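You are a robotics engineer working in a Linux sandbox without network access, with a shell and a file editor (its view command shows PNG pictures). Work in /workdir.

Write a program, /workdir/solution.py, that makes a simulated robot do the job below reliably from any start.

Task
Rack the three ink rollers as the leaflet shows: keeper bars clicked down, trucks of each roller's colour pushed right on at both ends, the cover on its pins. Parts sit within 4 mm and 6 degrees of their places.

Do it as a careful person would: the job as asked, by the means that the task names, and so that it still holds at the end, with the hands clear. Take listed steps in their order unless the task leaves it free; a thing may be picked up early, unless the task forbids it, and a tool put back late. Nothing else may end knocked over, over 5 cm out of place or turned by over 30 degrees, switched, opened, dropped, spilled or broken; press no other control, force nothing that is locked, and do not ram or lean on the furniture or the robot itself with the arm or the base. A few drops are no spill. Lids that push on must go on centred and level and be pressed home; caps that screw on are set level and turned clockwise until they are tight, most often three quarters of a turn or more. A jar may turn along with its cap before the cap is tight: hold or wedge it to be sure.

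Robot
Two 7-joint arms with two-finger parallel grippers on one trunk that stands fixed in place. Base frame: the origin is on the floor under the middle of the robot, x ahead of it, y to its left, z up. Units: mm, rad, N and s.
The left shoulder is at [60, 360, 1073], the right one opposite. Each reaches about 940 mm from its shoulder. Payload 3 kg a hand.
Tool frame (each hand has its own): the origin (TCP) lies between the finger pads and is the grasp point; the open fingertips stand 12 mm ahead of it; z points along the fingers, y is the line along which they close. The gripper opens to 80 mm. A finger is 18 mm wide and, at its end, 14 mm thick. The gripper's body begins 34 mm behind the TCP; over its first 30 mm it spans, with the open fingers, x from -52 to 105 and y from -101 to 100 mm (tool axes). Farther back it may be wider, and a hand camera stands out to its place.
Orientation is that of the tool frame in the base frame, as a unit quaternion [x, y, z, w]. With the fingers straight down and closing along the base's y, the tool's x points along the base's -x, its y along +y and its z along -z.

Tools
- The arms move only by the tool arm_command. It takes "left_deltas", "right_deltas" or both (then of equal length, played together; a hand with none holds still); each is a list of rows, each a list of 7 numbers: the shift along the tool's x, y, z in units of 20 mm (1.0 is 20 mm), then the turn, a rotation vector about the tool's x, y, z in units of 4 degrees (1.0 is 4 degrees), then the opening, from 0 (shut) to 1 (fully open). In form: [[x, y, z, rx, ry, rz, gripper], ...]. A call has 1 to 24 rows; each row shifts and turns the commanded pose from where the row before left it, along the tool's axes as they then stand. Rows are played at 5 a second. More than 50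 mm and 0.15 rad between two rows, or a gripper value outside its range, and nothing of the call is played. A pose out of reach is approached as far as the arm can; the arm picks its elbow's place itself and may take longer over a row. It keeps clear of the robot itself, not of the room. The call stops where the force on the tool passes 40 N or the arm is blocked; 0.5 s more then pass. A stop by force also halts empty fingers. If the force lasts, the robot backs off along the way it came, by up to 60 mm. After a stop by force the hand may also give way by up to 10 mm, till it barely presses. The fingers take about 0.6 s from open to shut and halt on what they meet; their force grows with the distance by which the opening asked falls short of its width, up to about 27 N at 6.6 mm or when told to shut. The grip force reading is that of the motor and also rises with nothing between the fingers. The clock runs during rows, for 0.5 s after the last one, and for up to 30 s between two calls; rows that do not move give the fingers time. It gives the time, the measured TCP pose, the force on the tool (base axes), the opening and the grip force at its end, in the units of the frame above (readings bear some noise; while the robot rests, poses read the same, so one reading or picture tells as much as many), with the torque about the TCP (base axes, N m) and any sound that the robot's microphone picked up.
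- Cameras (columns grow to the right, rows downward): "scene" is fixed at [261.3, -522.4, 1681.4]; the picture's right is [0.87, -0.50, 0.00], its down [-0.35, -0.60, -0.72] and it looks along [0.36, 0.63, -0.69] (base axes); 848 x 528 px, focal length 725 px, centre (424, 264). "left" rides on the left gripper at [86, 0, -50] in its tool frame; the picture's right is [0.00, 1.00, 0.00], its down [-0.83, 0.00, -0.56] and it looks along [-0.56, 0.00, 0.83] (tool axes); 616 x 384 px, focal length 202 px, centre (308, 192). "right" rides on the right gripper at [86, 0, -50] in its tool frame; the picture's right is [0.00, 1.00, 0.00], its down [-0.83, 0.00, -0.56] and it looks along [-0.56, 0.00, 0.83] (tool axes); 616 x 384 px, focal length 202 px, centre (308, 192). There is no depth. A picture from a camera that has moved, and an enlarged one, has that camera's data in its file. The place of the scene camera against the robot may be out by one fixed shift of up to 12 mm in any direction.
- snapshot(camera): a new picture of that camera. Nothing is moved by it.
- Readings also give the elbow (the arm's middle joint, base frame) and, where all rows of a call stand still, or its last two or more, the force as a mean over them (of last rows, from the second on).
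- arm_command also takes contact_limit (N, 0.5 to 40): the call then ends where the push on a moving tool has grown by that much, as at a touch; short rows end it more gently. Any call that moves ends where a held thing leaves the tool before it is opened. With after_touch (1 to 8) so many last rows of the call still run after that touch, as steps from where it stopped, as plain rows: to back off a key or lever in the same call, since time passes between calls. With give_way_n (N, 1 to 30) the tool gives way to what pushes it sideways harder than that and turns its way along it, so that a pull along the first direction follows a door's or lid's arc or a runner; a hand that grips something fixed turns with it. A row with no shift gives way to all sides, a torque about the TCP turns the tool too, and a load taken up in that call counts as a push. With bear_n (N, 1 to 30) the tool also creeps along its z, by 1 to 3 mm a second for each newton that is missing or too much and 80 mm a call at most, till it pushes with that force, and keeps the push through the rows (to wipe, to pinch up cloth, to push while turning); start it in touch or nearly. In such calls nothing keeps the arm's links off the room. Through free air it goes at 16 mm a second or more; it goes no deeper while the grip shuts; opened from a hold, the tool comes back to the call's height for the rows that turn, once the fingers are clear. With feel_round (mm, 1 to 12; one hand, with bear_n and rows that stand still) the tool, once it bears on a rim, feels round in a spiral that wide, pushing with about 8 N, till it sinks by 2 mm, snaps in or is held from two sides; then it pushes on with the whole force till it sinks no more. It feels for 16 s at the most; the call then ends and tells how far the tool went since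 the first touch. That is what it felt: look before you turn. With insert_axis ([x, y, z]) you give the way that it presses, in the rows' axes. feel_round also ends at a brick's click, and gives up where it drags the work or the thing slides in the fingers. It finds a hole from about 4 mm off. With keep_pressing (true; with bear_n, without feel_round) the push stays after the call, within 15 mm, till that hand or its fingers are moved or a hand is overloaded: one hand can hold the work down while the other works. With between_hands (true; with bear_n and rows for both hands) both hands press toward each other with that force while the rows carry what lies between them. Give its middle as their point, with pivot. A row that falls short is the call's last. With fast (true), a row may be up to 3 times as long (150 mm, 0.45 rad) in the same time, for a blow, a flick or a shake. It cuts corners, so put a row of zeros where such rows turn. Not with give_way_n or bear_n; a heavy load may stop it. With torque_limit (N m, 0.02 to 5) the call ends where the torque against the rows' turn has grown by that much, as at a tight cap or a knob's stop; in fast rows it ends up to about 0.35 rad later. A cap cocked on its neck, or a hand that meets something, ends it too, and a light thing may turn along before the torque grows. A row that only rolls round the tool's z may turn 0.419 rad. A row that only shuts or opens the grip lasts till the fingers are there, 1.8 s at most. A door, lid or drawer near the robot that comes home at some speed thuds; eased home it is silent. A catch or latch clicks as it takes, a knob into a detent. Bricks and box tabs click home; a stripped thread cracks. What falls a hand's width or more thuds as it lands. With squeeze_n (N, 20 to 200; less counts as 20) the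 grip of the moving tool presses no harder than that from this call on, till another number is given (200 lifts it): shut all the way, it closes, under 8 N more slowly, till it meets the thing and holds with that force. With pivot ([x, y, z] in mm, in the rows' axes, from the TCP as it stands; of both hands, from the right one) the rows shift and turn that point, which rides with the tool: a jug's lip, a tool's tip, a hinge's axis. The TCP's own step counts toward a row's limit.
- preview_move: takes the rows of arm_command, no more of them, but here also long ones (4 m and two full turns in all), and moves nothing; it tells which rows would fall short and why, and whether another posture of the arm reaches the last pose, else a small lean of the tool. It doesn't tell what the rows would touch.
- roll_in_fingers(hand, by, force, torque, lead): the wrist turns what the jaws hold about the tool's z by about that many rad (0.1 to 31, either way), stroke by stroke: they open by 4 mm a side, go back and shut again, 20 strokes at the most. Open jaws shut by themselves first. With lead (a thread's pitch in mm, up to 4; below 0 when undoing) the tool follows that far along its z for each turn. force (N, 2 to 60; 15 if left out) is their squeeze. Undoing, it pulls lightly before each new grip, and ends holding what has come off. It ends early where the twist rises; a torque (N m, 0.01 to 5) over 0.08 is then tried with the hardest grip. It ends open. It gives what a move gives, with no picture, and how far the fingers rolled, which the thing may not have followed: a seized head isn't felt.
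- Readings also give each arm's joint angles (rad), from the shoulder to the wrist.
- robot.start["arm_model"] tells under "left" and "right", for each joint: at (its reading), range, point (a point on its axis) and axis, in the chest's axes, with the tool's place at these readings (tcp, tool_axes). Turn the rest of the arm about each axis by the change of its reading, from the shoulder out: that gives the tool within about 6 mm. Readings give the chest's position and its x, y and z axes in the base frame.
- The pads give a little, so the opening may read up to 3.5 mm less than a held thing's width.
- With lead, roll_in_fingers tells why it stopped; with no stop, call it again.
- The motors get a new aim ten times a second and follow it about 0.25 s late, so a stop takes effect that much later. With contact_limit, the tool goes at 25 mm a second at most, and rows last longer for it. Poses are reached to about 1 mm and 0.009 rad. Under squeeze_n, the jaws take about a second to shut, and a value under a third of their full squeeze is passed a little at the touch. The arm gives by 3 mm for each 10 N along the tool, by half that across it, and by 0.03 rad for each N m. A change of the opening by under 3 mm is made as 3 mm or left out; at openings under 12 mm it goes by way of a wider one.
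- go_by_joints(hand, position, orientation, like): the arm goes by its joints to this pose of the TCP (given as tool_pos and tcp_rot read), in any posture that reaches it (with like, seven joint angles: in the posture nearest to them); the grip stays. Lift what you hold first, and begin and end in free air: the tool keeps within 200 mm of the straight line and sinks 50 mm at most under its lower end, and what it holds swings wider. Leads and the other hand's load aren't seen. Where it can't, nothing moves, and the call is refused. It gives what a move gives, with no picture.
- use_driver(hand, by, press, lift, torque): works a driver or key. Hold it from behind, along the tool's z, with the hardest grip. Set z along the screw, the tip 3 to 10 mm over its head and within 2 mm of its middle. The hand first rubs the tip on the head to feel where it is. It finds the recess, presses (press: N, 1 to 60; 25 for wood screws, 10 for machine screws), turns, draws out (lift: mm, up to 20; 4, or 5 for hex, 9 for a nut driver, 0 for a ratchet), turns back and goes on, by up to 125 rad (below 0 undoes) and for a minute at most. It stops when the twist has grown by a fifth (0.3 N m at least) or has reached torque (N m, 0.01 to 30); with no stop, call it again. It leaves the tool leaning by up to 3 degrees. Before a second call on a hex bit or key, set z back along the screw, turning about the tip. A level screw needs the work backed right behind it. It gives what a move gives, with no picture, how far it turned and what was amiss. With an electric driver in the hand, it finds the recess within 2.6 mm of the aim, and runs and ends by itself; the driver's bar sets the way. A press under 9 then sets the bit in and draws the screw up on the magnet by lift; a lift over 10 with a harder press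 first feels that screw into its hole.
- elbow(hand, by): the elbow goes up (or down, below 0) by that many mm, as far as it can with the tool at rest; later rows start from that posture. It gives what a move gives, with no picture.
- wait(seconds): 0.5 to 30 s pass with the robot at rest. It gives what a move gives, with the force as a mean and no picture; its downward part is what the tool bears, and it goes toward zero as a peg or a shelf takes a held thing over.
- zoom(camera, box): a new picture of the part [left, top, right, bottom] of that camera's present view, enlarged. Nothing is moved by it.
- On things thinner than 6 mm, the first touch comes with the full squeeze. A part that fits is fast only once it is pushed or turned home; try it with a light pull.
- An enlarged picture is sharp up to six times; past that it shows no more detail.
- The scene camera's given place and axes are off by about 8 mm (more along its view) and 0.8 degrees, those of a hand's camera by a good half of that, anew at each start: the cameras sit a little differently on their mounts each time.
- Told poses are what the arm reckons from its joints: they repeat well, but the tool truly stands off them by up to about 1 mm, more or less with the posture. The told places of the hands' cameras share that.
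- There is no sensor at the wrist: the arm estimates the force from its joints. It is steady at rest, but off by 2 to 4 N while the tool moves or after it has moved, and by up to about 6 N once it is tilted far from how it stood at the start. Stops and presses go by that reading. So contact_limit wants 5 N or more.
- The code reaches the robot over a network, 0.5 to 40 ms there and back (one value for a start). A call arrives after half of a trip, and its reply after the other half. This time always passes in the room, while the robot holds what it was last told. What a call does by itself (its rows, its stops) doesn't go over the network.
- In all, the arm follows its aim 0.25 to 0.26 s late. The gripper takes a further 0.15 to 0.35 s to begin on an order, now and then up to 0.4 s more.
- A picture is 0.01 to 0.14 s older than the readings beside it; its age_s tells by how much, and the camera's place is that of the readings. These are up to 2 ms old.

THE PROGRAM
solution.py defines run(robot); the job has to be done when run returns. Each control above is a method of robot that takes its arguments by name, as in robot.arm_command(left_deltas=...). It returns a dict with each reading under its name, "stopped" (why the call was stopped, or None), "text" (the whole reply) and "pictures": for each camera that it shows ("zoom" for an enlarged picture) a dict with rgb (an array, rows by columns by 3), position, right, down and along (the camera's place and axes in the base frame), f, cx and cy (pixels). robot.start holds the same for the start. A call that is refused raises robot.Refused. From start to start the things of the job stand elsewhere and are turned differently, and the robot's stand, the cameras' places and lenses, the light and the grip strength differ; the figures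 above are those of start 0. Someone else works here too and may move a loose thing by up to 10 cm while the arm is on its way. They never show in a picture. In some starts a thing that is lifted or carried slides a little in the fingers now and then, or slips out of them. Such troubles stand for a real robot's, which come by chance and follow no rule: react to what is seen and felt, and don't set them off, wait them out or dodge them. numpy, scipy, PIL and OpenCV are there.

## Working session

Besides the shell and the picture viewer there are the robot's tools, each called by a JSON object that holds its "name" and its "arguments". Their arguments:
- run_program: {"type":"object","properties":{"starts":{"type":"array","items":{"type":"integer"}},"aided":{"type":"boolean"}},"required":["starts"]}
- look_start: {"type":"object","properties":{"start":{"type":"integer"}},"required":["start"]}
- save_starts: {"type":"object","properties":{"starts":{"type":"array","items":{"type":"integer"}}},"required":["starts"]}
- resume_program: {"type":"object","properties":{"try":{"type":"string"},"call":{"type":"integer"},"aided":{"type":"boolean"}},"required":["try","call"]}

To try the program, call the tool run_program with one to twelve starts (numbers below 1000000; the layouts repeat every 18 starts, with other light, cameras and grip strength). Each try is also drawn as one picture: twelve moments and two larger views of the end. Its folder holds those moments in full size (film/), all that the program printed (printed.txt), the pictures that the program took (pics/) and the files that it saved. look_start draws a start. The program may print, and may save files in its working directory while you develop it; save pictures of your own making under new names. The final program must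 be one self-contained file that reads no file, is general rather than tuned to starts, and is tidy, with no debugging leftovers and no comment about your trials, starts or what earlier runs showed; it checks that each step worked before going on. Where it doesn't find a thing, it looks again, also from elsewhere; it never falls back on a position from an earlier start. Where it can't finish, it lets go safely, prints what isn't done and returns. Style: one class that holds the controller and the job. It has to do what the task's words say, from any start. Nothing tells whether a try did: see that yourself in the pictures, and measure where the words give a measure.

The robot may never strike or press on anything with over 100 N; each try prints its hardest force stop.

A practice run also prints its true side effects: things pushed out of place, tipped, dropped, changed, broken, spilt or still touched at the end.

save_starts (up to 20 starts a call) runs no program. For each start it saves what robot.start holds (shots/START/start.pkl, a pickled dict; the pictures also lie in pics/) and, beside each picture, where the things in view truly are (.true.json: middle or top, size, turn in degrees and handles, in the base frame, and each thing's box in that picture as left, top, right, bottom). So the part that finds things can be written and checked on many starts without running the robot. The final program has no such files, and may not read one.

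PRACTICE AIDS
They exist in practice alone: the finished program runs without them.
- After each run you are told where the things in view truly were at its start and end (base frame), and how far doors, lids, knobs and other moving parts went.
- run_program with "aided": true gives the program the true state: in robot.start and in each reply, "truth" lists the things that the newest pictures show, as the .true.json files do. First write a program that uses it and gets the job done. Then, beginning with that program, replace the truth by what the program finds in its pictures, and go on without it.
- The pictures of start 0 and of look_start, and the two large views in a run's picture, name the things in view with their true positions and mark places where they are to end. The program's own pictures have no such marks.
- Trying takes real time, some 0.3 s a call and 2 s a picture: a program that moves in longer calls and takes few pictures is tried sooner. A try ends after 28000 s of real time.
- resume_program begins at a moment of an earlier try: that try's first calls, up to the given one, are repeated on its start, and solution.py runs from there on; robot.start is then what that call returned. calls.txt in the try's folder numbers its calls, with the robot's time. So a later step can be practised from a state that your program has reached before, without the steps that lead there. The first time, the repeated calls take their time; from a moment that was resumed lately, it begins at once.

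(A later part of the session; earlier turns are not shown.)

{"name": "run_program", "arguments": {"starts": [73,77], "aided": true}}

```text
start 73: the program ran to its end; ended at 1380 s after 653 calls; force stops 0; side effects: none; picture: runs/023_start73/film.png
truly, at the start (base frame, mm): black ink roller middle [647.0, 484.0, 773.0], turned 0.0 degrees; black roller truck middle [726.0, 33.0, 766.0], turned 26.0 degrees; black roller truck middle [774.0, -65.0, 766.0], turned -90.0 degrees; red ink roller middle [647.0, 424.0, 773.0], turned 0.0 degrees; red roller truck middle [721.0, -65.0, 766.0], turned -90.0 degrees; red roller truck middle [774.0, -115.0, 766.0], turned -90.0 degrees; blue ink roller middle [647.0, 544.0, 773.0], turned 0.0 degrees; blue roller truck middle [721.0, -115.0, 766.0], turned -90.0 degrees; blue roller truck middle [775.0, 30.0, 766.0], turned 31.0 degrees; dust cover middle [592.0, -70.0, 774.0], turned -90.0 degrees; keeper bar middle [732.0, 210.0, 762.0], turned 0.0 degrees; keeper bar middle [777.0, 210.0, 762.0], turned 0.0 degrees; roller rack middle [602.0, 210.0, 789.0], turned -90.0 degrees; roller board middle [647.0, 210.0, 757.0], turned -90.0 degrees; roller leaflet middle [927.0, 210.0, 873.0], turned -90.0 degrees
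truly, at the end (base frame, mm): black ink roller middle [647.0, 484.0, 773.0], turned 0.0 degrees; black roller truck middle [721.0, -62.0, 766.0], turned 90.0 degrees; black roller truck middle [722.0, -15.0, 766.0], turned -96.0 degrees; red ink roller middle [647.0, 424.0, 773.0], turned 0.0 degrees; red roller truck middle [746.0, 10.0, 762.0], turned 3.0 degrees; red roller truck middle [686.0, 7.0, 766.0], turned -99.0 degrees; blue ink roller middle [647.0, 544.0, 773.0], turned 0.0 degrees; blue roller truck middle [685.0, -18.0, 766.0], turned -91.0 degrees; blue roller truck middle [703.0, 316.0, 766.0], turned 1.0 degrees; dust cover middle [764.0, -32.0, 782.0], turned -80.0 degrees; keeper bar middle [732.0, 210.0, 762.0], turned 0.0 degrees; keeper bar middle [777.0, 210.0, 762.0], turned 0.0 degrees; roller rack middle [602.0, 210.0, 789.0], turned -90.0 degrees
Not done: the black roller, the red roller, the blue roller, the left keeper bar, the right keeper bar, the left black truck, the left red truck, the left blue truck, the right black truck, the right red truck, the right blue truck, the cover. (62 setbacks)
time 1380 cpu 191 (62 setbacks)

start 77: the program ran to its end; ended at 1357 s after 751 calls; force stops 0; side effects: none; picture: runs/023_start77/film.png
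truly, at the start (base frame, mm): black ink roller middle [647.0, 434.0, 773.0], turned 0.0 degrees; black roller truck middle [701.0, 37.0, 766.0], turned 163.0 degrees; black roller truck middle [774.0, -115.0, 766.0], turned -90.0 degrees; red ink roller middle [647.0, 374.0, 773.0], turned 0.0 degrees; red roller truck middle [721.0, -115.0, 766.0], turned -90.0 degrees; red roller truck middle [774.0, -165.0, 766.0], turned -90.0 degrees; blue ink roller middle [647.0, 494.0, 773.0], turned 0.0 degrees; blue roller truck middle [721.0, -165.0, 766.0], turned -90.0 degrees; blue roller truck middle [766.0, -9.0, 766.0], turned -64.0 degrees; dust cover middle [592.0, -120.0, 774.0], turned -90.0 degrees; keeper bar middle [732.0, 160.0, 762.0], turned 0.0 degrees; keeper bar middle [777.0, 160.0, 762.0], turned 0.0 degrees; roller rack middle [602.0, 160.0, 789.0], turned -90.0 degrees; roller board middle [647.0, 160.0, 757.0], turned -90.0 degrees
truly, at the end (base frame, mm): black ink roller middle [647.0, 434.0, 773.0], turned 0.0 degrees; black roller truck middle [748.0, -95.0, 767.0], turned 2.0 degrees; black roller truck middle [757.0, -213.0, 759.0], turned 168.0 degrees; red ink roller middle [647.0, 374.0, 773.0], turned 0.0 degrees; red roller truck middle [867.0, -85.0, 747.0], turned -39.0 degrees; red roller truck middle [772.0, -88.0, 762.0], turned 0.0 degrees; blue ink roller middle [647.0, 494.0, 773.0], turned 0.0 degrees; blue roller truck middle [773.0, -35.0, 761.0], turned 43.0 degrees; blue roller truck middle [744.0, -413.0, 745.0], turned 0.0 degrees; dust cover middle [592.0, -120.0, 774.0], turned -90.0 degrees; keeper bar middle [732.0, 160.0, 762.0], turned 0.0 degrees; keeper bar middle [777.0, 160.0, 762.0], turned 0.0 degrees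; roller rack middle [602.0, 160.0, 789.0], turned -90.0 degrees
Not done: the black roller, the red roller, the blue roller, the left keeper bar, the right keeper bar, the left black truck, the left red truck, the left blue truck, the right black truck, the right red truck, the right blue truck, the cover. (60 setbacks)
time 1357 cpu 183 (60 setbacks)
```

```bash
cd /workdir; ls; ls runs | tail -20; wc -l src/*; grep DROP runs/023_start*/log.txt | head -60; cat mk.sh; cat dev/x1.py
```

```text
data
dev
mk.sh
pics
runs
shots
solution.py
src
src_v1
start0
tmp
017_start19
018_start54
018_start57
018_start60
018_start61
018_start70
018_start71
019_start70
020_start71
021_start57
021_start60
021_start61
021_start70
021_start71
022_start61
022_start73
022_start74
022_start76
023_start73
023_start77
  278 src/a_geom.py
  274 src/b_see.py
  581 src/c_class.py
  407 src/d_job.py
 1540 total
runs/023_start73/log.txt:[94s cpu23] DROP 50 [ 144.5 -313.2] [[-14.0, 19.0, 770]]
runs/023_start73/log.txt:[130s cpu24] DROP 125 [ 121.1 -240.5] [[-0.0, -2.0, 767]]
runs/023_start73/log.txt:[167s cpu25] DROP 50 [ 156.5 -217. ] [[-13.0, 17.0, 762]]
runs/023_start73/log.txt:[199s cpu26] DROP 125 [ 121.7 -260.3] [[-38.0, -4.0, 766]]
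runs/023_start73/log.txt:[240s cpu26] DROP 50 [ 115.4 -243.8] [[-29.0, -34.0, 766]]
runs/023_start73/log.txt:[270s cpu28] DROP 125 [ 105.1 -202.6] [[-30.0, 99.0, 766], [-4.0, 309.0, 766]]
runs/023_start73/log.txt:[321s cpu29] DROP 50 [ 116.2 -211.6] [[4.0, -13.0, 766]]
runs/023_start73/log.txt:[367s cpu31] DROP 125 [ 132.9 -207.5] [[41.0, -31.0, 766], [-14.0, -8.0, 766]]
runs/023_start73/log.txt:[420s cpu44] DROP 50 [ 123.6 -224.9] [[-40.0, -23.0, 766]]
runs/023_start73/log.txt:[479s cpu46] DROP 125 [ 115.6 -217. ] [[3.0, -55.0, 766], [-31.0, 13.0, 766]]
runs/023_start73/log.txt:[511s cpu48] DROP 50 [ 162.1 -257.9] [[11.0, 6.0, 766]]
runs/023_start73/log.txt:[558s cpu49] DROP 125 [ 114.9 -206.1] [[5.0, -19.0, 766], [-31.0, -22.0, 766]]
runs/023_start73/log.txt:[622s cpu90] DROP 50 [ 112.  -207.9] []
runs/023_start77/log.txt:[99s cpu20] DROP 50 [ 158.8 -250.9] [[-13.0, -39.0, 766]]
runs/023_start77/log.txt:[133s cpu21] DROP 125 [ 110.9 -215.8] [[37.0, -24.0, 766]]
runs/023_start77/log.txt:[164s cpu22] DROP 50 [ 112.3 -323.5] [[-27.0, -30.0, 766]]
runs/023_start77/log.txt:[195s cpu23] DROP 125 [ 150.8 -241.9] [[18.0, 36.0, 762]]
runs/023_start77/log.txt:[227s cpu24] DROP 50 [ 116.5 -207.4] [[1.0, 28.0, 766]]
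runs/023_start77/log.txt:[256s cpu25] DROP 125 [ 144.7 -276.3] [[25.0, 29.0, 762]]
runs/023_start77/log.txt:[296s cpu26] DROP 50 [ 129.8 -252.2] [[-10.0, -22.0, 766]]
runs/023_start77/log.txt:[374s cpu28] DROP 125 [ 157.5 -263.8] [[-16.0, -310.0, 745]]
runs/023_start77/log.txt:[461s cpu30] DROP 50 [ 117.1 -227.4] [[3.0, -20.0, 766]]
runs/023_start77/log.txt:[494s cpu31] DROP 125 [ 130.2 -237.8] [[16.0, -18.0, 767]]
runs/023_start77/log.txt:[596s cpu83] DROP 50 [ 125.2 -210.7] [[92.0, 3.0, 747], [46.0, 15.0, 761]]
runs/023_start77/log.txt:[628s cpu85] DROP 125 [ 152.4 -297.3] [[-7.0, -18.0, 766]]
runs/023_start77/log.txt:[682s cpu87] DROP 50 [ 150.5 -258.7] [[-4.0, -38.0, 766], [114.0, 13.0, 747]]
runs/023_start77/log.txt:[727s cpu90] DROP 125 [ 152.6 -297.9] [[-8.0, -3.0, 766]]
runs/023_start77/log.txt:[777s cpu92] DROP 50 [ 136.7 -319.6] [[18.0, -54.0, 759]]
#!/bin/bash
cd /workdir; cat src/*.py > solution.py
[ -n "$1" ] && cat dev/hooks.py >> solution.py
[ "$1" = drops ] && cat dev/drops.py >> solution.py
python3 -c "import ast;ast.parse(open('solution.py').read())"; wc -l solution.py

def _work(self):
    self.persist(3, lambda: self.tasks, self.get_ready)
    for x, y in SWEEP[2::-1]: self.attempt(lambda: self.survey(carry(self.board.pose, (x, y, 0))))
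    rng = np.random.default_rng(int(np.asarray(self.robot.start['pictures']['scene']['rgb']).sum())); N = [0]
    def trucks():
        self.robot.snapshot(camera='scene'); return [np.array(x['centre']) for x in self.truth if x['name'].endswith('truck')]
    def once():
        T = [t for t in self.things if t.kind == 'truck' and t.state == 'loose']
        if not T: self.search('truck', INKS[rng.integers(3)]); return
        T = [t for t in T if abs(t.pose[2, 1]) < .5] or T
        plan = self.approach([T[rng.integers(len(T))]], None); hand = plan.hand
        flat = abs(plan.part.pose[2, 1]) > .5
        self.take(plan)
        if flat: return self.put_down(plan.goal)
        h = (50, 125)[N[0] % 2]
        p = shift(rng.uniform(105, 165), rng.uniform(-330, -200), h + 14) @ turn(z=rng.normal() * 20)
        g = min((self.rack.pose @ p @ f for f in (np.eye(4), FLIP)), key=lambda g: self.strain(hand, g @ plan.grasp.pose)) @ plan.grasp.pose
        a = rng.uniform(.9, 2.2); v = np.array([np.cos(a), np.sin(a), 0]) * 30
        self.travel(hand, shift(*-v * 2) @ g)
        rows = self.rows(hand, [shift(*v * k) @ g for k in (-1, 0, 1, 2)])
        before = trucks()
        for r in rows: r[6] = .55
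        self.reading = self.robot.arm_command(**{hand + '_deltas': rows}); self.aim[hand] = self.tool(hand); self.opening[hand] = 44.
        part = self.held; part.pose = self.rack.pose @ p; self.lose(part); N[0] += 1
        self.park(hand); self.robot.wait(seconds=3)
        new = [x for x in trucks() if all(norm(x - b) > 5 for b in before)]
        _p(self, 'DROP', h, p[:2, 3], [(x - part.pose[:3, 3])[:2].round().tolist() + [round(x[2])] for x in new])
    for i in range(75):
        if N[0] < 30: self.attempt(once)
_J.work = _work
```

```bash
cd /workdir; cat src/a_geom.py src/b_see.py
```

```text
"""Rack three ink rollers as the leaflet shows, with two arms and their hand cameras.

Poses are 4 x 4 matrices in the base frame. Lengths are in mm, angles in degrees.
Things are found by colour, measured by fitting their edges, and taken with a grasp
that is clear and in reach both where they lie and where they are to go.
"""
from functools import lru_cache
from itertools import permutations, product
from types import SimpleNamespace as Record

import cv2
import numpy as np
from numpy.linalg import inv, norm
from scipy.linalg import eigh
from scipy.ndimage import maximum_filter1d
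from scipy.spatial.transform import Rotation


# ---------------------------------------------------------------- poses

def shift(x=0.0, y=0.0, z=0.0):
    pose = np.eye(4)
    pose[:3, 3] = x, y, z
    return pose


def turn(x=0.0, y=0.0, z=0.0):
    pose = np.eye(4)
    pose[:3, :3] = cv2.Rodrigues(np.radians([x, y, z], dtype=float))[0]
    return pose


def carry(pose, points):
    return np.asarray(points, float) @ pose[:3, :3].T + pose[:3, 3]


def rotation_of(pose):
    return np.degrees(cv2.Rodrigues(pose[:3, :3])[0].ravel())


def distance(a, b):
    return norm(a[:3, 3] - b[:3, 3])


def close(a, b, length, degrees):
    return distance(a, b) < length and norm(rotation_of(inv(a) @ b)) < degrees


def angle(a, b):
    return np.degrees(np.arccos(np.clip(np.dot(a, b) / norm(a) / norm(b), -1, 1)))


def blend(start, end, share):
    pose = start @ turn(*share * rotation_of(inv(start) @ end))
    pose[:3, 3] = (1 - share) * start[:3, 3] + share * end[:3, 3]
    return pose


def nudged(pose, change):
    """The pose shifted by the first three numbers, and turned about its own origin by the last three."""
    moved = turn(*change[3:]) @ pose
    moved[:3, 3] = pose[:3, 3] + change[:3]
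    return moved


def doubt(spread, axes=np.eye(4)):
    """How far a pose may be off along and about the axes of another, as six independent nudges."""
    return np.kron(np.eye(2), axes[:3, :3]) * spread


UP = np.array([0.0, 0.0, 1.0])
DOWN = turn(y=180)  # fingers down, camera on the robot's side
FLIP = turn(z=180)


# ---------------------------------------------------------------- shapes

def block(low, high):
    """A box, as (centre, half sizes, mask of the round axes)."""
    return np.add(high, low) / 2, np.abs(np.subtract(high, low)) / 2, np.zeros(3)


def rod(axis, centre, radius, length):
    along = np.eye(3)[axis]
    return np.array(centre, float), along * length / 2 + (1 - along) * radius, 1 - along


def line(start, end, step=6.0):
    """Samples of a straight edge, as rows of point and direction."""
    span = np.subtract(end, start, dtype=float)
    count = max(2, int(norm(span) / step))
    points = start + np.linspace(0, 1, count + 2)[1:-1, None] * span
    return np.hstack([points, np.tile(span / norm(span), (count, 1))])


def ring(axis, centre, radius, count=24):
    first, second = np.delete(np.eye(3), axis, 0)
    phase = np.linspace(0, 2 * np.pi, count, endpoint=False)[:, None]
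    return np.hstack([centre + radius * (first * np.cos(phase) + second * np.sin(phase)),
                      second * np.cos(phase) - first * np.sin(phase)])


def corners(solid):
    centre, half, round_axes = solid
    if round_axes.any():
        axis = round_axes.argmin()
        return np.vstack([ring(axis, centre + side * half * (1 - round_axes), half[axis - 1])[:, :3]
                          for side in (-1, 1)])
    return centre + half * np.array(list(product((-1, 1), repeat=3)))


def frame(solid, step):
    points = corners(solid)
    return [line(points[i], points[i | bit], step) for i in range(8) for bit in (1, 2, 4) if not i & bit]


def skin(solid, step):
    """Points that cover the surface of a solid's box."""
    centre, half, _ = solid
    grid = np.array(list(product(*(np.linspace(-1, 1, int(2 * h / step) + 2) for h in half))))
    return centre + half * grid[np.abs(grid).max(1) == 1]


def shape(solids, edges=(), painted=1, marks=None):
    """A rigid body. The first `painted` solids bear its colour; `marks` are pairs of points that look unlike."""
    centres, halves, rounds = map(np.array, zip(*solids))
    points = np.vstack([corners(solid) for solid in solids])
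    return Record(solids=solids, centres=centres, halves=halves, rounds=rounds, points=points, marks=marks,
                  radii=np.where(rounds.any(1), (halves * rounds).max(1), 1e4), low=points.min(0), high=points.max(0),
                  edges=np.vstack([np.zeros((0, 6)), *edges]), painted=[corners(s) for s in solids[:painted]])


def outline(body, eye):
    """The edges that a body shows to this eye, with the contours of its rods."""
    points, sight = body.edges[:, :3], eye - body.edges[:, :3]
    sight /= norm(sight, axis=1, keepdims=True)
    plain = np.abs((sight * body.edges[:, 3:]).sum(1)) < 0.9
    if body.rounds[0, 2]:  # the near rim of a round end doesn't show from the side
        facing = sight[:, 1] * np.sign(points[:, 1])
        rim = (norm(points[:, ::2], axis=1) > 10) & ((sight * points)[:, ::2].sum(1) > 0)
        plain &= ~rim | (facing < 0) | (facing > 0.45)
    edges = [body.edges[plain]]
    for centre, half, round_axes in body.solids:
        if round_axes.any():
            along, radius = 1 - round_axes, (half * round_axes).max()
            away = (eye - centre) * round_axes
            if norm(away) > 2 * radius:
                lean = radius / norm(away)
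                away /= norm(away)
                for side in (-1, 1):
                    middle = centre + radius * (lean * away + side * np.sqrt(1 - lean ** 2) * np.cross(along, away))
                    edges.append(line(middle - half * along, middle + half * along, np.sqrt(half @ along) / 1.5))
    return np.vstack(edges)


def hides(body, points, eye, margin):
    """Which of the points the body, grown by the margin, hides from the eye (all in its frame)."""
    start = points[:, None] - body.centres
    ray = (eye - points)[:, None] + 1e-9
    one, other = (-body.halves - margin - start) / ray, (body.halves + margin - start) / ray
    enter, leave = np.minimum(one, other).max(2), np.maximum(one, other).min(2)
    a = (body.rounds * ray * ray).sum(2) + 1e-12
    b = (body.rounds * ray * start).sum(2)
    room = b * b - a * ((body.rounds * start * start).sum(2) - (body.radii + margin / 2) ** 2)
    root = np.sqrt(np.maximum(room, 0))
    enter, leave = np.maximum(enter, (-b - root) / a), np.minimum(leave, (-b + root) / a)
    return (np.maximum(enter, 0) < np.minimum(leave, 1)).any(1)


def gaps(body, points):
    """How far each of the points (in the body's frame) is outside the body."""
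    offset = np.abs(points[:, None] - body.centres)
    flat = offset - body.halves
    radial = norm(offset * body.rounds, axis=2, keepdims=True) - body.radii[:, None]
    outside = np.concatenate([np.where(body.rounds > 0, -1e4, flat), radial], axis=2)
    return (norm(np.maximum(outside, 0), axis=2) + np.minimum(outside.max(2), 0)).min(1)


def pin(x, y, foot):
    """The solid and the edges of a locating pin."""
    return rod(2, (x, y, foot + 3), 3, 6), ring(2, (x, y, foot + 9), 1.5, 8)


def rack_shape():
    solids, edges, pins = [block((-92, -90.5, 0), (92, 90.5, 12))], [], []
    profile = [(-92, 12), (-92, 66)]
    for x in (-56, 0, 56):
        profile += [(x - 7.25, 66), (x - 5.25, 63), (x - 5.25, 51), (x + 5.25, 51), (x + 5.25, 63), (x + 7.25, 66)]
    profile += [(92, 66), (92, 12)]
    for side in (-1, 1):
        inner, outer = 76.5 * side, 90.5 * side
        solids.append(block((-92, inner, 0), (92, outer, 51)))
        for low, high in ((-92, -61.25), (-50.75, -5.25), (5.25, 50.75), (61.25, 92)):
            solids += [block((low, inner, 0), (high, outer, 63)), block((low + 2, inner, 0), (high - 2, outer, 66))]
        edges += [line((a[0], y, a[1]), (b[0], y, b[1]), 5)
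                  for y in (inner, outer) for a, b in zip(profile, profile[1:])]
        edges += [line((x, inner, z), (x, outer, z), 4) for x, z in profile[1:-1]]
        edges.append(line((92 * side, -76.5, 12), (92 * side, 76.5, 12), 10))
        pins += [pin(x, 83.5 * side, 66) for x in (-78, 78)]
    return shape(solids + [solid for solid, _ in pins], edges + [tip for _, tip in pins], len(solids))


def roller_shape():
    solids = [rod(1, (0, 0, 0), 13.9, 150)] + [rod(1, (0, y, 0), 4.9, 39) for y in (-94.5, 94.5)]
    return shape(solids, [ring(1, (0, side * y, 0), radius, count) for side in (-1, 1)
                          for y, radius, count in ((74.8, 13.7, 40), (75, 4.9, 32), (118, 3.4, 12))])


def truck_shape():
    return shape([rod(1, (0, 0, 0), 13.9, 13.8)], [ring(1, (0, y, 0), radius, count)
                                                   for y in (-6.9, 6.9) for radius, count in ((13.8, 48), (5.1, 20))])


def bar_shape():
    body, (post, tip) = block((-7, -88, 0), (7, 88, 12)), pin(0, 0, 12)
    holes = [ring(2, (0, y, z), 3.5, 16) for y in (-78, 78) for z in (0, 12)]
    on_post = np.array(list(product((0,), (-2, -1, 0, 1, 2), (15, 16.5, 18, 19.5))))
    beside = on_post + 9 * np.outer(np.sign(on_post[:, 1] + 0.5), (0, 1, 0))
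    return shape([body, post], frame(body, 8) + holes + [tip, ring(2, (0, 0, 12), 3, 10)], 1, (on_post, beside))


def cover_shape():
    plate = block((-80, -95, 0), (80, 95, 3))
    rim = corners(plate)[[1, 3, 7, 5, 1]] - 1.5 * UP
    edges = [line(a, b, 5) for a, b in zip(rim, rim[1:])]
    border = np.vstack(edges)[:, :3]
    edges += [ring(2, (0, y, 3), 4, 16) for y in (-83.5, 83.5)] + [ring(2, (0, 0, z), 13.8, 32) for z in (16, 28)]
    return shape([rod(2, (0, 0, 22), 13.8, 12), rod(2, (0, 0, 9.5), 9, 13), plate], edges, 2,
                 (0.95 * border, 1.05 * border))


def board_shape():
    plate = block((-155, -390, -12), (155, 390, 0))
    rim = corners(plate)[[1, 3, 7, 5, 1]]
    rails = [block((x - 2.75, -350, 0), (x + 2.75, -200, 4)) for x in (62, 88.4, 115, 141.3)]
    rails += [block((x - 8, 184, 0), (x + 8, 364, 22)) for x in (-90, 90)]
    rails += [block((-120, y - 5, 0), (10, y + 5, 8)) for y in (-335, -225)]
    return shape([plate] + rails, [line(a, b, 12) for a, b in zip(rim, rim[1:])])


def leaflet_shape():
    """The page, with x up along it from its lower edge and z toward the reader."""
    page = block((0, -210, -3), (300, 210, 0))
    rim = corners(page)[[1, 3, 7, 5, 1]]
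    return shape([page], [line(a, b, 12) for a, b in zip(rim, rim[1:])])


SHAPES = {"rack": rack_shape(), "roller": roller_shape(), "truck": truck_shape(), "bar": bar_shape(),
          "cover": cover_shape(), "board": board_shape(), "leaflet": leaflet_shape()}


def finger_solids(gap):
    return [block((-width, side * (gap / 2 + inner), back), (width, side * (gap / 2 + outer), front))
            for side in (-1, 1)
            for width, inner, outer, back, front in ((9, 0, 14.3, -6, 10.5), (10, 7, 21, -15, -6),
                                                     (10.5, 11, 27, -34, -15))]


PALM = block((-22, -101, -112), (22, 101, -34))


def hand_shape(gap):
    """The fingers and the palm as the hand's own camera sees them."""
    edges = [((8.7, 1.5, 9.97), (8.7, 8, 9.97)), ((8.98, 9.35, 7), (8.98, 9.35, -6)),
             ((8.98, 14.28, 7), (8.98, 14.28, -6)), ((9.11, 9, -5.84), (9.11, 13.5, -5.84)),
             ((9, 7.96, -5.84), (-7, 7.96, -5.84)), ((-7.8, 1.5, -5.8), (-7.8, 7, -5.8))]
    return shape(finger_solids(gap) + [PALM],
                 [line(*(np.add(edge, (0, gap / 2, 0)) * (1, side, 1)), 1.0) for edge in edges for side in (-1, 1)])


@lru_cache
def hand_skin(gap):
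    """Points all over the hand, and the room that each of them wants."""
    fingers = np.vstack([skin(solid, 4) for solid in finger_solids(gap)])
    body = np.vstack([skin(PALM, 8), skin(block((-53, -25, -86), (-22, 25, -45)), 8),
                      skin(block((76, -15, -88), (112, 15, -50)), 8), skin(block((22, -6, -102), (76, 6, -72)), 8),
                      skin(block((-46, -46, -260), (46, 46, -112)), 23)])
    return np.vstack([fingers, body]), np.r_[np.full(len(fingers), 1.0), np.full(len(body), 2.5)]


# ---------------------------------------------------------------- pictures

MOUNT = shift(86.2, 0, -50.4) @ turn(z=90) @ turn(x=-34.2)  # a hand camera in its tool's frame
DRAWS = np.random.default_rng(0).normal(size=(1500, 6)) * np.linspace(0, 1.2, 1500)[:, None] ** 0.25


def make_view(picture, hand, tool, gap):
    rgb = np.asarray(picture["rgb"], np.float32)
    return Record(hand=hand, tool=tool, gap=gap, fingers=Record(body=hand_shape(gap), pose=tool), rgb=rgb, f=picture["f"],
                  centre=np.array([picture["cx"], picture["cy"]]) - 0.5, limits=np.array(rgb.shape[1::-1]),
                  tones=cv2.GaussianBlur(16 * np.sqrt(rgb + 4), (0, 0), 0.8))


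def pixels(view, points):
    """Where points, given in the camera's frame, are in the picture."""
    return view.centre + view.f * points[..., :2] / np.maximum(points[..., 2:], 1.0)


def sample(image, spots):
    spots = spots.astype(np.float32)
    return cv2.remap(image, spots[..., 0], spots[..., 1], cv2.INTER_LINEAR, borderMode=cv2.BORDER_REPLICATE)


def edge_profiles(view, spots, normals, reach):
    """The contrast across each expected edge, at offsets of half a pixel out to the reach."""
    offsets = np.arange(-reach - 0.5, reach + 0.6, 0.5)
    across = spots[:, None] + offsets[:, None] * normals[:, None]
    along = (normals[:, ::-1] * (-1, 1))[:, None]
    tones = sum(sample(view.tones, across + step * along) for step in (-2, 0, 2)) / 3
    return offsets[1:-1], norm(tones[:, 2:] - tones[:, :-2], axis=2)


def nearest_edges(offsets, contrast, width):
    """The offset and the contrast of the likeliest edge in each profile."""
    middle = contrast[:, 1:-1]
    peaks = (middle >= contrast[:, :-2]) & (middle > contrast[:, 2:]) & (middle > 2.0)
    merit = peaks * np.minimum(middle, 12) * np.exp(-0.5 * (offsets[1:-1] / width[:, None]) ** 2)
    rows, best = np.arange(len(merit)), merit.argmax(1) + 1
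    before, peak, after = (contrast[rows, best + step] for step in (-1, 0, 1))
    found = offsets[best] + 0.25 * (before - after) / np.minimum(before - 2 * peak + after, -1e-6)
    seen = merit.max(1) > 0.01
    return np.where(seen, found, 0), seen * peak


def contrast_along(traces, offsets):
    """The contrast along the traced edges at these offsets, which is low where an edge does run that way."""
    splits = np.split(offsets, np.cumsum([len(t.spots) for t in traces]))
    return np.concatenate([edge_profiles(t.view, t.spots + offset[:, None] * t.normals, t.normals[:, ::-1] * (-1, 1),
                                         0)[1][:, 0] for t, offset in zip(traces, splits)])


# Mean and scatter of log(R / G), log(B / G) and log(G), all taken against the board's grey.
PAINTS = (("grey", (-0.005, 0.015, -0.1), (0.018, 0.025, 0.28)), ("grey", (0, -0.015, -0.9), (0.02, 0.04, 0.3)),
          ("wood", (0.19, -0.15, -0.4), (0.05, 0.08, 0.5)), ("green", (-0.08, -0.04, -0.35), (0.03, 0.03, 0.3)),
          ("pale", (0.05, -0.04, 0.42), (0.03, 0.04, 0.22)), ("pale", (0.01, 0.06, 0.5), (0.03, 0.04, 0.22)),
          ("black", (0.038, 0.08, -0.4), (0.018, 0.025, 0.25)), ("black", (0.062, 0.04, -0.85), (0.02, 0.035, 0.25)),
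          ("black", (0.075, -0.01, -1.5), (0.03, 0.05, 0.35)), ("brass", (0.23, -0.74, -0.05), (0.06, 0.12, 0.3)),
          ("red", (0.95, -0.04, -0.65), (0.2, 0.1, 0.55)), ("blue", (-0.36, 0.5, -0.45), (0.1, 0.1, 0.45)))
INKS = ("black", "red", "blue")


def shade(rgb, low, high):
    """The typical colour of the pixels between two percentiles of brightness."""
    light = rgb.sum(2)
    return np.median(rgb[(light >= np.percentile(light, low)) & (light <= np.percentile(light, high))], 0)


def paint_map(view, grey):
    """For each pixel, the name of the nearest paint."""
    red, green, blue = np.log((cv2.GaussianBlur(view.rgb, (0, 0), 1.3) + 4) / (grey + 4)).transpose(2, 0, 1)
    tint = np.dstack([red - green, blue - green, green])
    misfit = [(((tint - mean) / scatter) ** 2).sum(2) / 2 + np.log(scatter).sum() for _, mean, scatter in PAINTS]
    return np.array([name for name, _, _ in PAINTS])[np.argmin(misfit, 0)]


def ink_order(panel):
    """The three inks in the order in which a drawing's rows show them, or None if one is missing."""
    red, green, blue = np.log((panel + 4) / (np.percentile(panel, 90, axis=(0, 1)) + 4)).transpose(2, 0, 1)
    masks = {"red": red - green > 0.5, "blue": blue - red > 0.5, "black": np.max([red, green, blue], 0) < -0.8}
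    rows = {}
    for ink, mask in masks.items():
        count, _, stats, centres = cv2.connectedComponentsWithStats(
            cv2.morphologyEx(mask.astype(np.uint8), cv2.MORPH_OPEN, np.ones((3, 3))))
        if count < 2 or stats[1:, 4].max() < 60:
            return None
        rows[ink] = centres[1 + stats[1:, 4].argmax(), 1]
    return sorted(INKS, key=rows.get)


def fill(size, outlines):
    """A mask of the convex hulls of these sets of pixels."""
    mask = np.zeros(size, np.uint8)
    for spots in outlines:
        cv2.fillConvexPoly(mask, cv2.convexHull(np.rint(8 * np.clip(spots, -5000, 5000)).astype(np.int32)), 1, shift=3)
    return mask


def centroid(spots):
    moments = cv2.moments(cv2.convexHull(spots.astype(np.float32)))
    return np.array([moments["m10"], moments["m01"]]) / max(moments["m00"], 1e-6)


def best_match(evidence, outlines, rim):
    """How well a silhouette matches the evidence (up to 1.5) at its best place, and the shift to there."""
    corner = np.vstack(outlines).min(0) - rim - 1
    inside = fill(np.ceil(np.vstack(outlines).max(0) - corner + rim + 2).astype(int)[::-1],
                  [spots - corner for spots in outlines])
    around = cv2.dilate(inside, np.ones((2 * rim + 1,) * 2)) - inside
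    template = (inside / inside.sum() - 0.5 * around / around.sum()).astype(np.float32)
    _, score, _, place = cv2.minMaxLoc(cv2.filter2D(evidence, -1, template, borderType=cv2.BORDER_CONSTANT))
    return score, place - np.array(template.shape[::-1]) // 2 - corner


def headings(rest, first, last, step):
    return [turn(z=yaw) @ rest for yaw in range(first, last, step)]


# The ways a thing can rest on a level top. One pose of each group is tried against its edges.
RESTS = {"roller": [headings(shift(z=14), 0, 180, 4)],
         "truck": [headings(shift(z=14), yaw, yaw + 30, 10) for yaw in range(0, 180, 30)] + [[shift(z=7) @ turn(x=90)]],
         "bar": [headings(rest, 0, 180, 3) for rest in (np.eye(4), shift(-6, 0, 7) @ turn(y=90),
                                                        shift(6, 0, 7) @ turn(y=-90))],
         "cover": [[turn(z=yaw)] for yaw in range(0, 180, 10)]}
PARTS = [("roller", ink) for ink in INKS] + [("cover", "black"), ("bar", "brass")] + [("truck", ink) for ink in INKS]


def make_thing(kind, colour, pose, state="loose"):
    return Record(kind=kind, colour=colour, pose=pose, state=state, body=SHAPES[kind])


def without(things, thing):
    return [other for other in things if other is not thing]


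BENCH = 750.0  # a bench's usual height, where the search for the rack begins
SPREADS = {"roller": (2.5, 2.5, 0.8, 0.7, 0.7, 2), "truck": (1.2, 1.2, 1, 2, 2, 10),
           "bar": (2, 2, 1, 0.5, 0.5, 1.5), "cover": (2, 2, 3, 0.5, 0.5, 4)}
# The scores of a fit that leaves no doubt, of one to act on, and of the poorest that counts as a sighting.
SURE, FAIR = 0.65, 0.5
LEAST = {"roller": 0.35, "truck": 0.45, "bar": 0.3, "cover": 0.45}


# ---------------------------------------------------------------- grasps

GRAZE = -1.5  # the least spare room with which a grasp is still tried, by touch
TIP = 12.0  # how far the fingertips stand ahead of the tool's origin
ACROSS = turn(z=-90) @ DOWN  # closing along a thing's x, with the camera toward its +y


def grasp(pose, opening, width, cost, final, snug=0.0):
    """A tool pose in a thing's frame, met from `snug` higher up its z. A `final` one can seat the thing."""
    return Record(pose=pose, opening=opening, width=width, cost=cost, final=final, snug=snug)


def truck_grasps():
    """Over the rim, with the fingers kept back from the face that leads, or over the two faces."""
    grasps = [grasp(shift(z=4.5) @ DOWN, 26, 14, 8, False)]
    for pitch, side in product((0, 8, 16, 24, 30, 36, 43, 50, 65, 80, 90), (1, -1)):
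        depth, tilt = min(4.5 + pitch / 10, 6), np.radians(pitch)
        offset = 9 * np.cos(tilt) + (TIP - depth) * np.sin(tilt) - 4.2
        pose = shift(y=side * offset) @ ACROSS @ turn(y=-side * pitch) @ shift(z=-depth)
        grasps.append(grasp(pose, 38, 27.6, pitch / 5, side > 0 and pitch < 30))
    return grasps


def bar_grasps():
    """By the pin, with a corner of the fingers on the bar's top, or by the body beside the pin."""
    grasps = [grasp(shift(side * corner, 0, 12 + out) @ DOWN @ turn(y=side * pitch) @ shift(9 * side, 0, -TIP),
                    22, 6, cost, pitch < 45, 3.0)
              for pitch, corner, out, cost in ((0, 9, 0, 0), (6, 8.5, 0, 2), (12, 7, 0, 4), (20, 5, 0, 7), (80, -2.8, 0, 3),
                                               (90, -4.5, 0, 5), (100, -5, 2.1, 20)) for side in (1, -1)]
    for (roll, width), y, camera, pitch, slack in product(((0, 14), (90, 12)), (-18, 18), (np.eye(4), FLIP), (0, 20), (12, 5)):
        pose = shift(0, y, 6) @ turn(y=roll) @ shift(z=9 + pitch / 8) @ ACROSS @ camera @ turn(y=pitch)
        grasps.append(grasp(pose, width + slack, width, 14 - slack + pitch / 4, False))
    return grasps


GRASPS = {"truck": truck_grasps(), "bar": bar_grasps(),
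          "roller": [grasp(ACROSS @ turn(y=pitch) @ shift(z=-depth), 44, 27.8, depth + abs(pitch), True)
                     for pitch in (0, 12, -12, 25, -25) for depth in (0, 3)],
          "cover": [grasp(shift(z=20) @ turn(z=yaw) @ ACROSS @ turn(y=pitch), 48, 27.2, yaw / 10 + abs(pitch), True)
                    for pitch in (0, 12, -12) for yaw in (0, 90)]}
ASTRIDE = grasp(shift(y=32) @ ACROSS, 16, 0, 0, False)  # beyond a seated truck, a finger on each side of its shaft
# How far a thing may sit off its grasp, along and about the tool's axes.
PLAY = {"truck": (2, 0.3, 2, 0.5, 4, 0.7), "roller": (2, 0.3, 2, 0.5, 2, 0.5),
        "bar": (1.5, 0.3, 1.5, 1, 4, 2), "cover": (1.5, 0.3, 2, 1, 2, 4)}
# How far before its seat a thing is lined up, and for how much of the way it may catch on something.
ENTRY = {"roller": (28, 20), "bar": (12, 8), "truck": (33, 12), "cover": (12, 8)}
# The ways to put a thing down on the table, each with its cost. A tilted thing drops on to its foot when let go.
# A bar that has to stay on its side doesn't point its pin away from the robot: from there it can't be righted.
PUTS = {"roller": [(0, turn(z=yaw)) for yaw in (0, 90, 180, 270)],
        "cover": [(0, turn(z=yaw)) for yaw in (0, 180)],
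        "truck": [(abs(tilt), turn(z=yaw) @ turn(x=tilt)) for tilt in (0, 8, -8, 16, -16) for yaw in (90, 270)]
        + [(70, turn(z=yaw) @ turn(x=face)) for face in (90, -90) for yaw in (0, 90, 180, 270)],
        "bar": [(abs(tilt) / 3, turn(z=yaw) @ turn(y=tilt)) for tilt in (0, 20, -20, 35, -35) for yaw in (0, 90, 180, 270)]
        + [(70 + abs(yaw) / 9, turn(z=yaw) @ turn(y=-90) @ end) for yaw in (0, 90, -90) for end in (np.eye(4), FLIP)]}


def spun(kind, pose):
    """The pose, and those that a round thing looks the same in when it is rolled about its axis."""
    spins = [0]
    if kind in ("roller", "truck"):
        spins = (0, 8, -8, 16, -16, 25, -25, 34, -34, 43, -43) if abs(pose[2, 1]) < 0.7 else range(0, 360, 15)
    return [pose @ turn(y=spin) for spin in spins]


def twins(kind, pose):
    """The poses in which a thing looks the same as in this one."""
    return spun(kind, pose) + spun(kind, pose @ FLIP)


def lean(pose):
    """The turn that takes straight down to the tool's z."""
    axis = np.cross(-UP, pose[:3, 2])
    return axis / (norm(axis) + 1e-9) * angle(-UP, pose[:3, 2])


def backed(pose, length):
    """The tool pose drawn back as steeply as it can go in the plane of its fingers."""
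    way = UP - pose[2, 1] * pose[:3, 1]
    return shift(*way / norm(way) * length) @ pose


def steps(start, end, step):
    count = max(distance(start, end) / step, norm(rotation_of(inv(start) @ end)) / min(8, step), 1)
    return [blend(start, end, share) for share in np.linspace(0, 1, int(np.ceil(count)) + 1)[1:]]


def cube(centre, half):
    return centre + np.array(half) * np.array(list(product((-1, 1), repeat=3)))


def bounds(body, pose, margin):
    return carry(pose, cube((body.low + body.high) / 2, (body.high - body.low) / 2 + margin))


def around(pose, reach, step):
    """Poses shifted about this one on a level grid, the nearest first."""
    grid = product(*(range(-r, r + 1, step) for r in reach))
    return [shift(*pose[:3, :3] @ (x, y, 0)) @ pose for x, y in sorted(grid, key=norm)]


# ---------------------------------------------------------------- the job

HANDS = ("left", "right")
PARK = {"left": shift(380, 450, BENCH + 280) @ DOWN, "right": shift(380, -450, BENCH + 280) @ DOWN}
LOOKOUTS = ((520, 180), (500, 0), (520, 380), (400, 150), (640, 200))
# Places to look down on, in the board's frame: first the board itself, then the table round it.
SWEEP = ((10, 270), (60, 0), (20, -250), (110, -200), (-80, -120), (-240, -250), (-240, 0), (-240, 250),
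         (0, 460), (190, 340), (0, -460), (190, -340))
# Tool places over the rack (x, y, z, yaw, opening) from which a camera is measured.
STATIONS = {"left": ((0, 0, 170, 0, 80), (0, 40, 140, -90, 30), (0, 0, 170, -170, 80)),
            "right": ((-70, -80, 170, 0, 80), (-20, -100, 140, 90, 30))}
# Free places on the table in front of the board, in the board's frame.
SPOTS = {"truck": [(-255, y) for y in (-130, -40, -220, 50, -310, 140)] + [(-335, y) for y in (-130, -40, -220, 50)],
         "other": [(-255, y) for y in (320, 230, 410, 140, 50, -130, -310)]}
# Sideways corrections for a thing that has caught on the way to its seat.
RETRIES = ((0, 0), (0, 0), (0, 1.3), (0, -1.3), (1.3, 0), (-1.3, 0))


def task_list(order):
    """The leaflet's steps, each with its part, its seat in the rack's frame, and the way that it goes in."""
    slots = list(zip(order, (-56, 0, 56)))
    sides = (("left", np.eye(4)), ("right", FLIP))
    tasks = [(f"the {ink} roller", "roller", ink, shift(x, 0, 56)) for ink, x in slots]
    tasks += [(f"the {side} keeper bar", "bar", "brass", facing @ shift(0, 83.5, 66) @ turn(z=90))
              for side, facing in sides]
    tasks += [(f"the {side} {ink} truck", "truck", ink, shift(x, 0, 56) @ facing @ shift(y=97.5))
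              for side, facing in sides for ink, x in slots]
    tasks.append(("the cover", "cover", "black", shift(z=78)))
    return [Record(name=name, kind=kind, colour=colour, seat=seat, thing=None, done=False,
                   way=-seat[:3, 1 if kind == "truck" else 2]) for name, kind, colour, seat in tasks]
```

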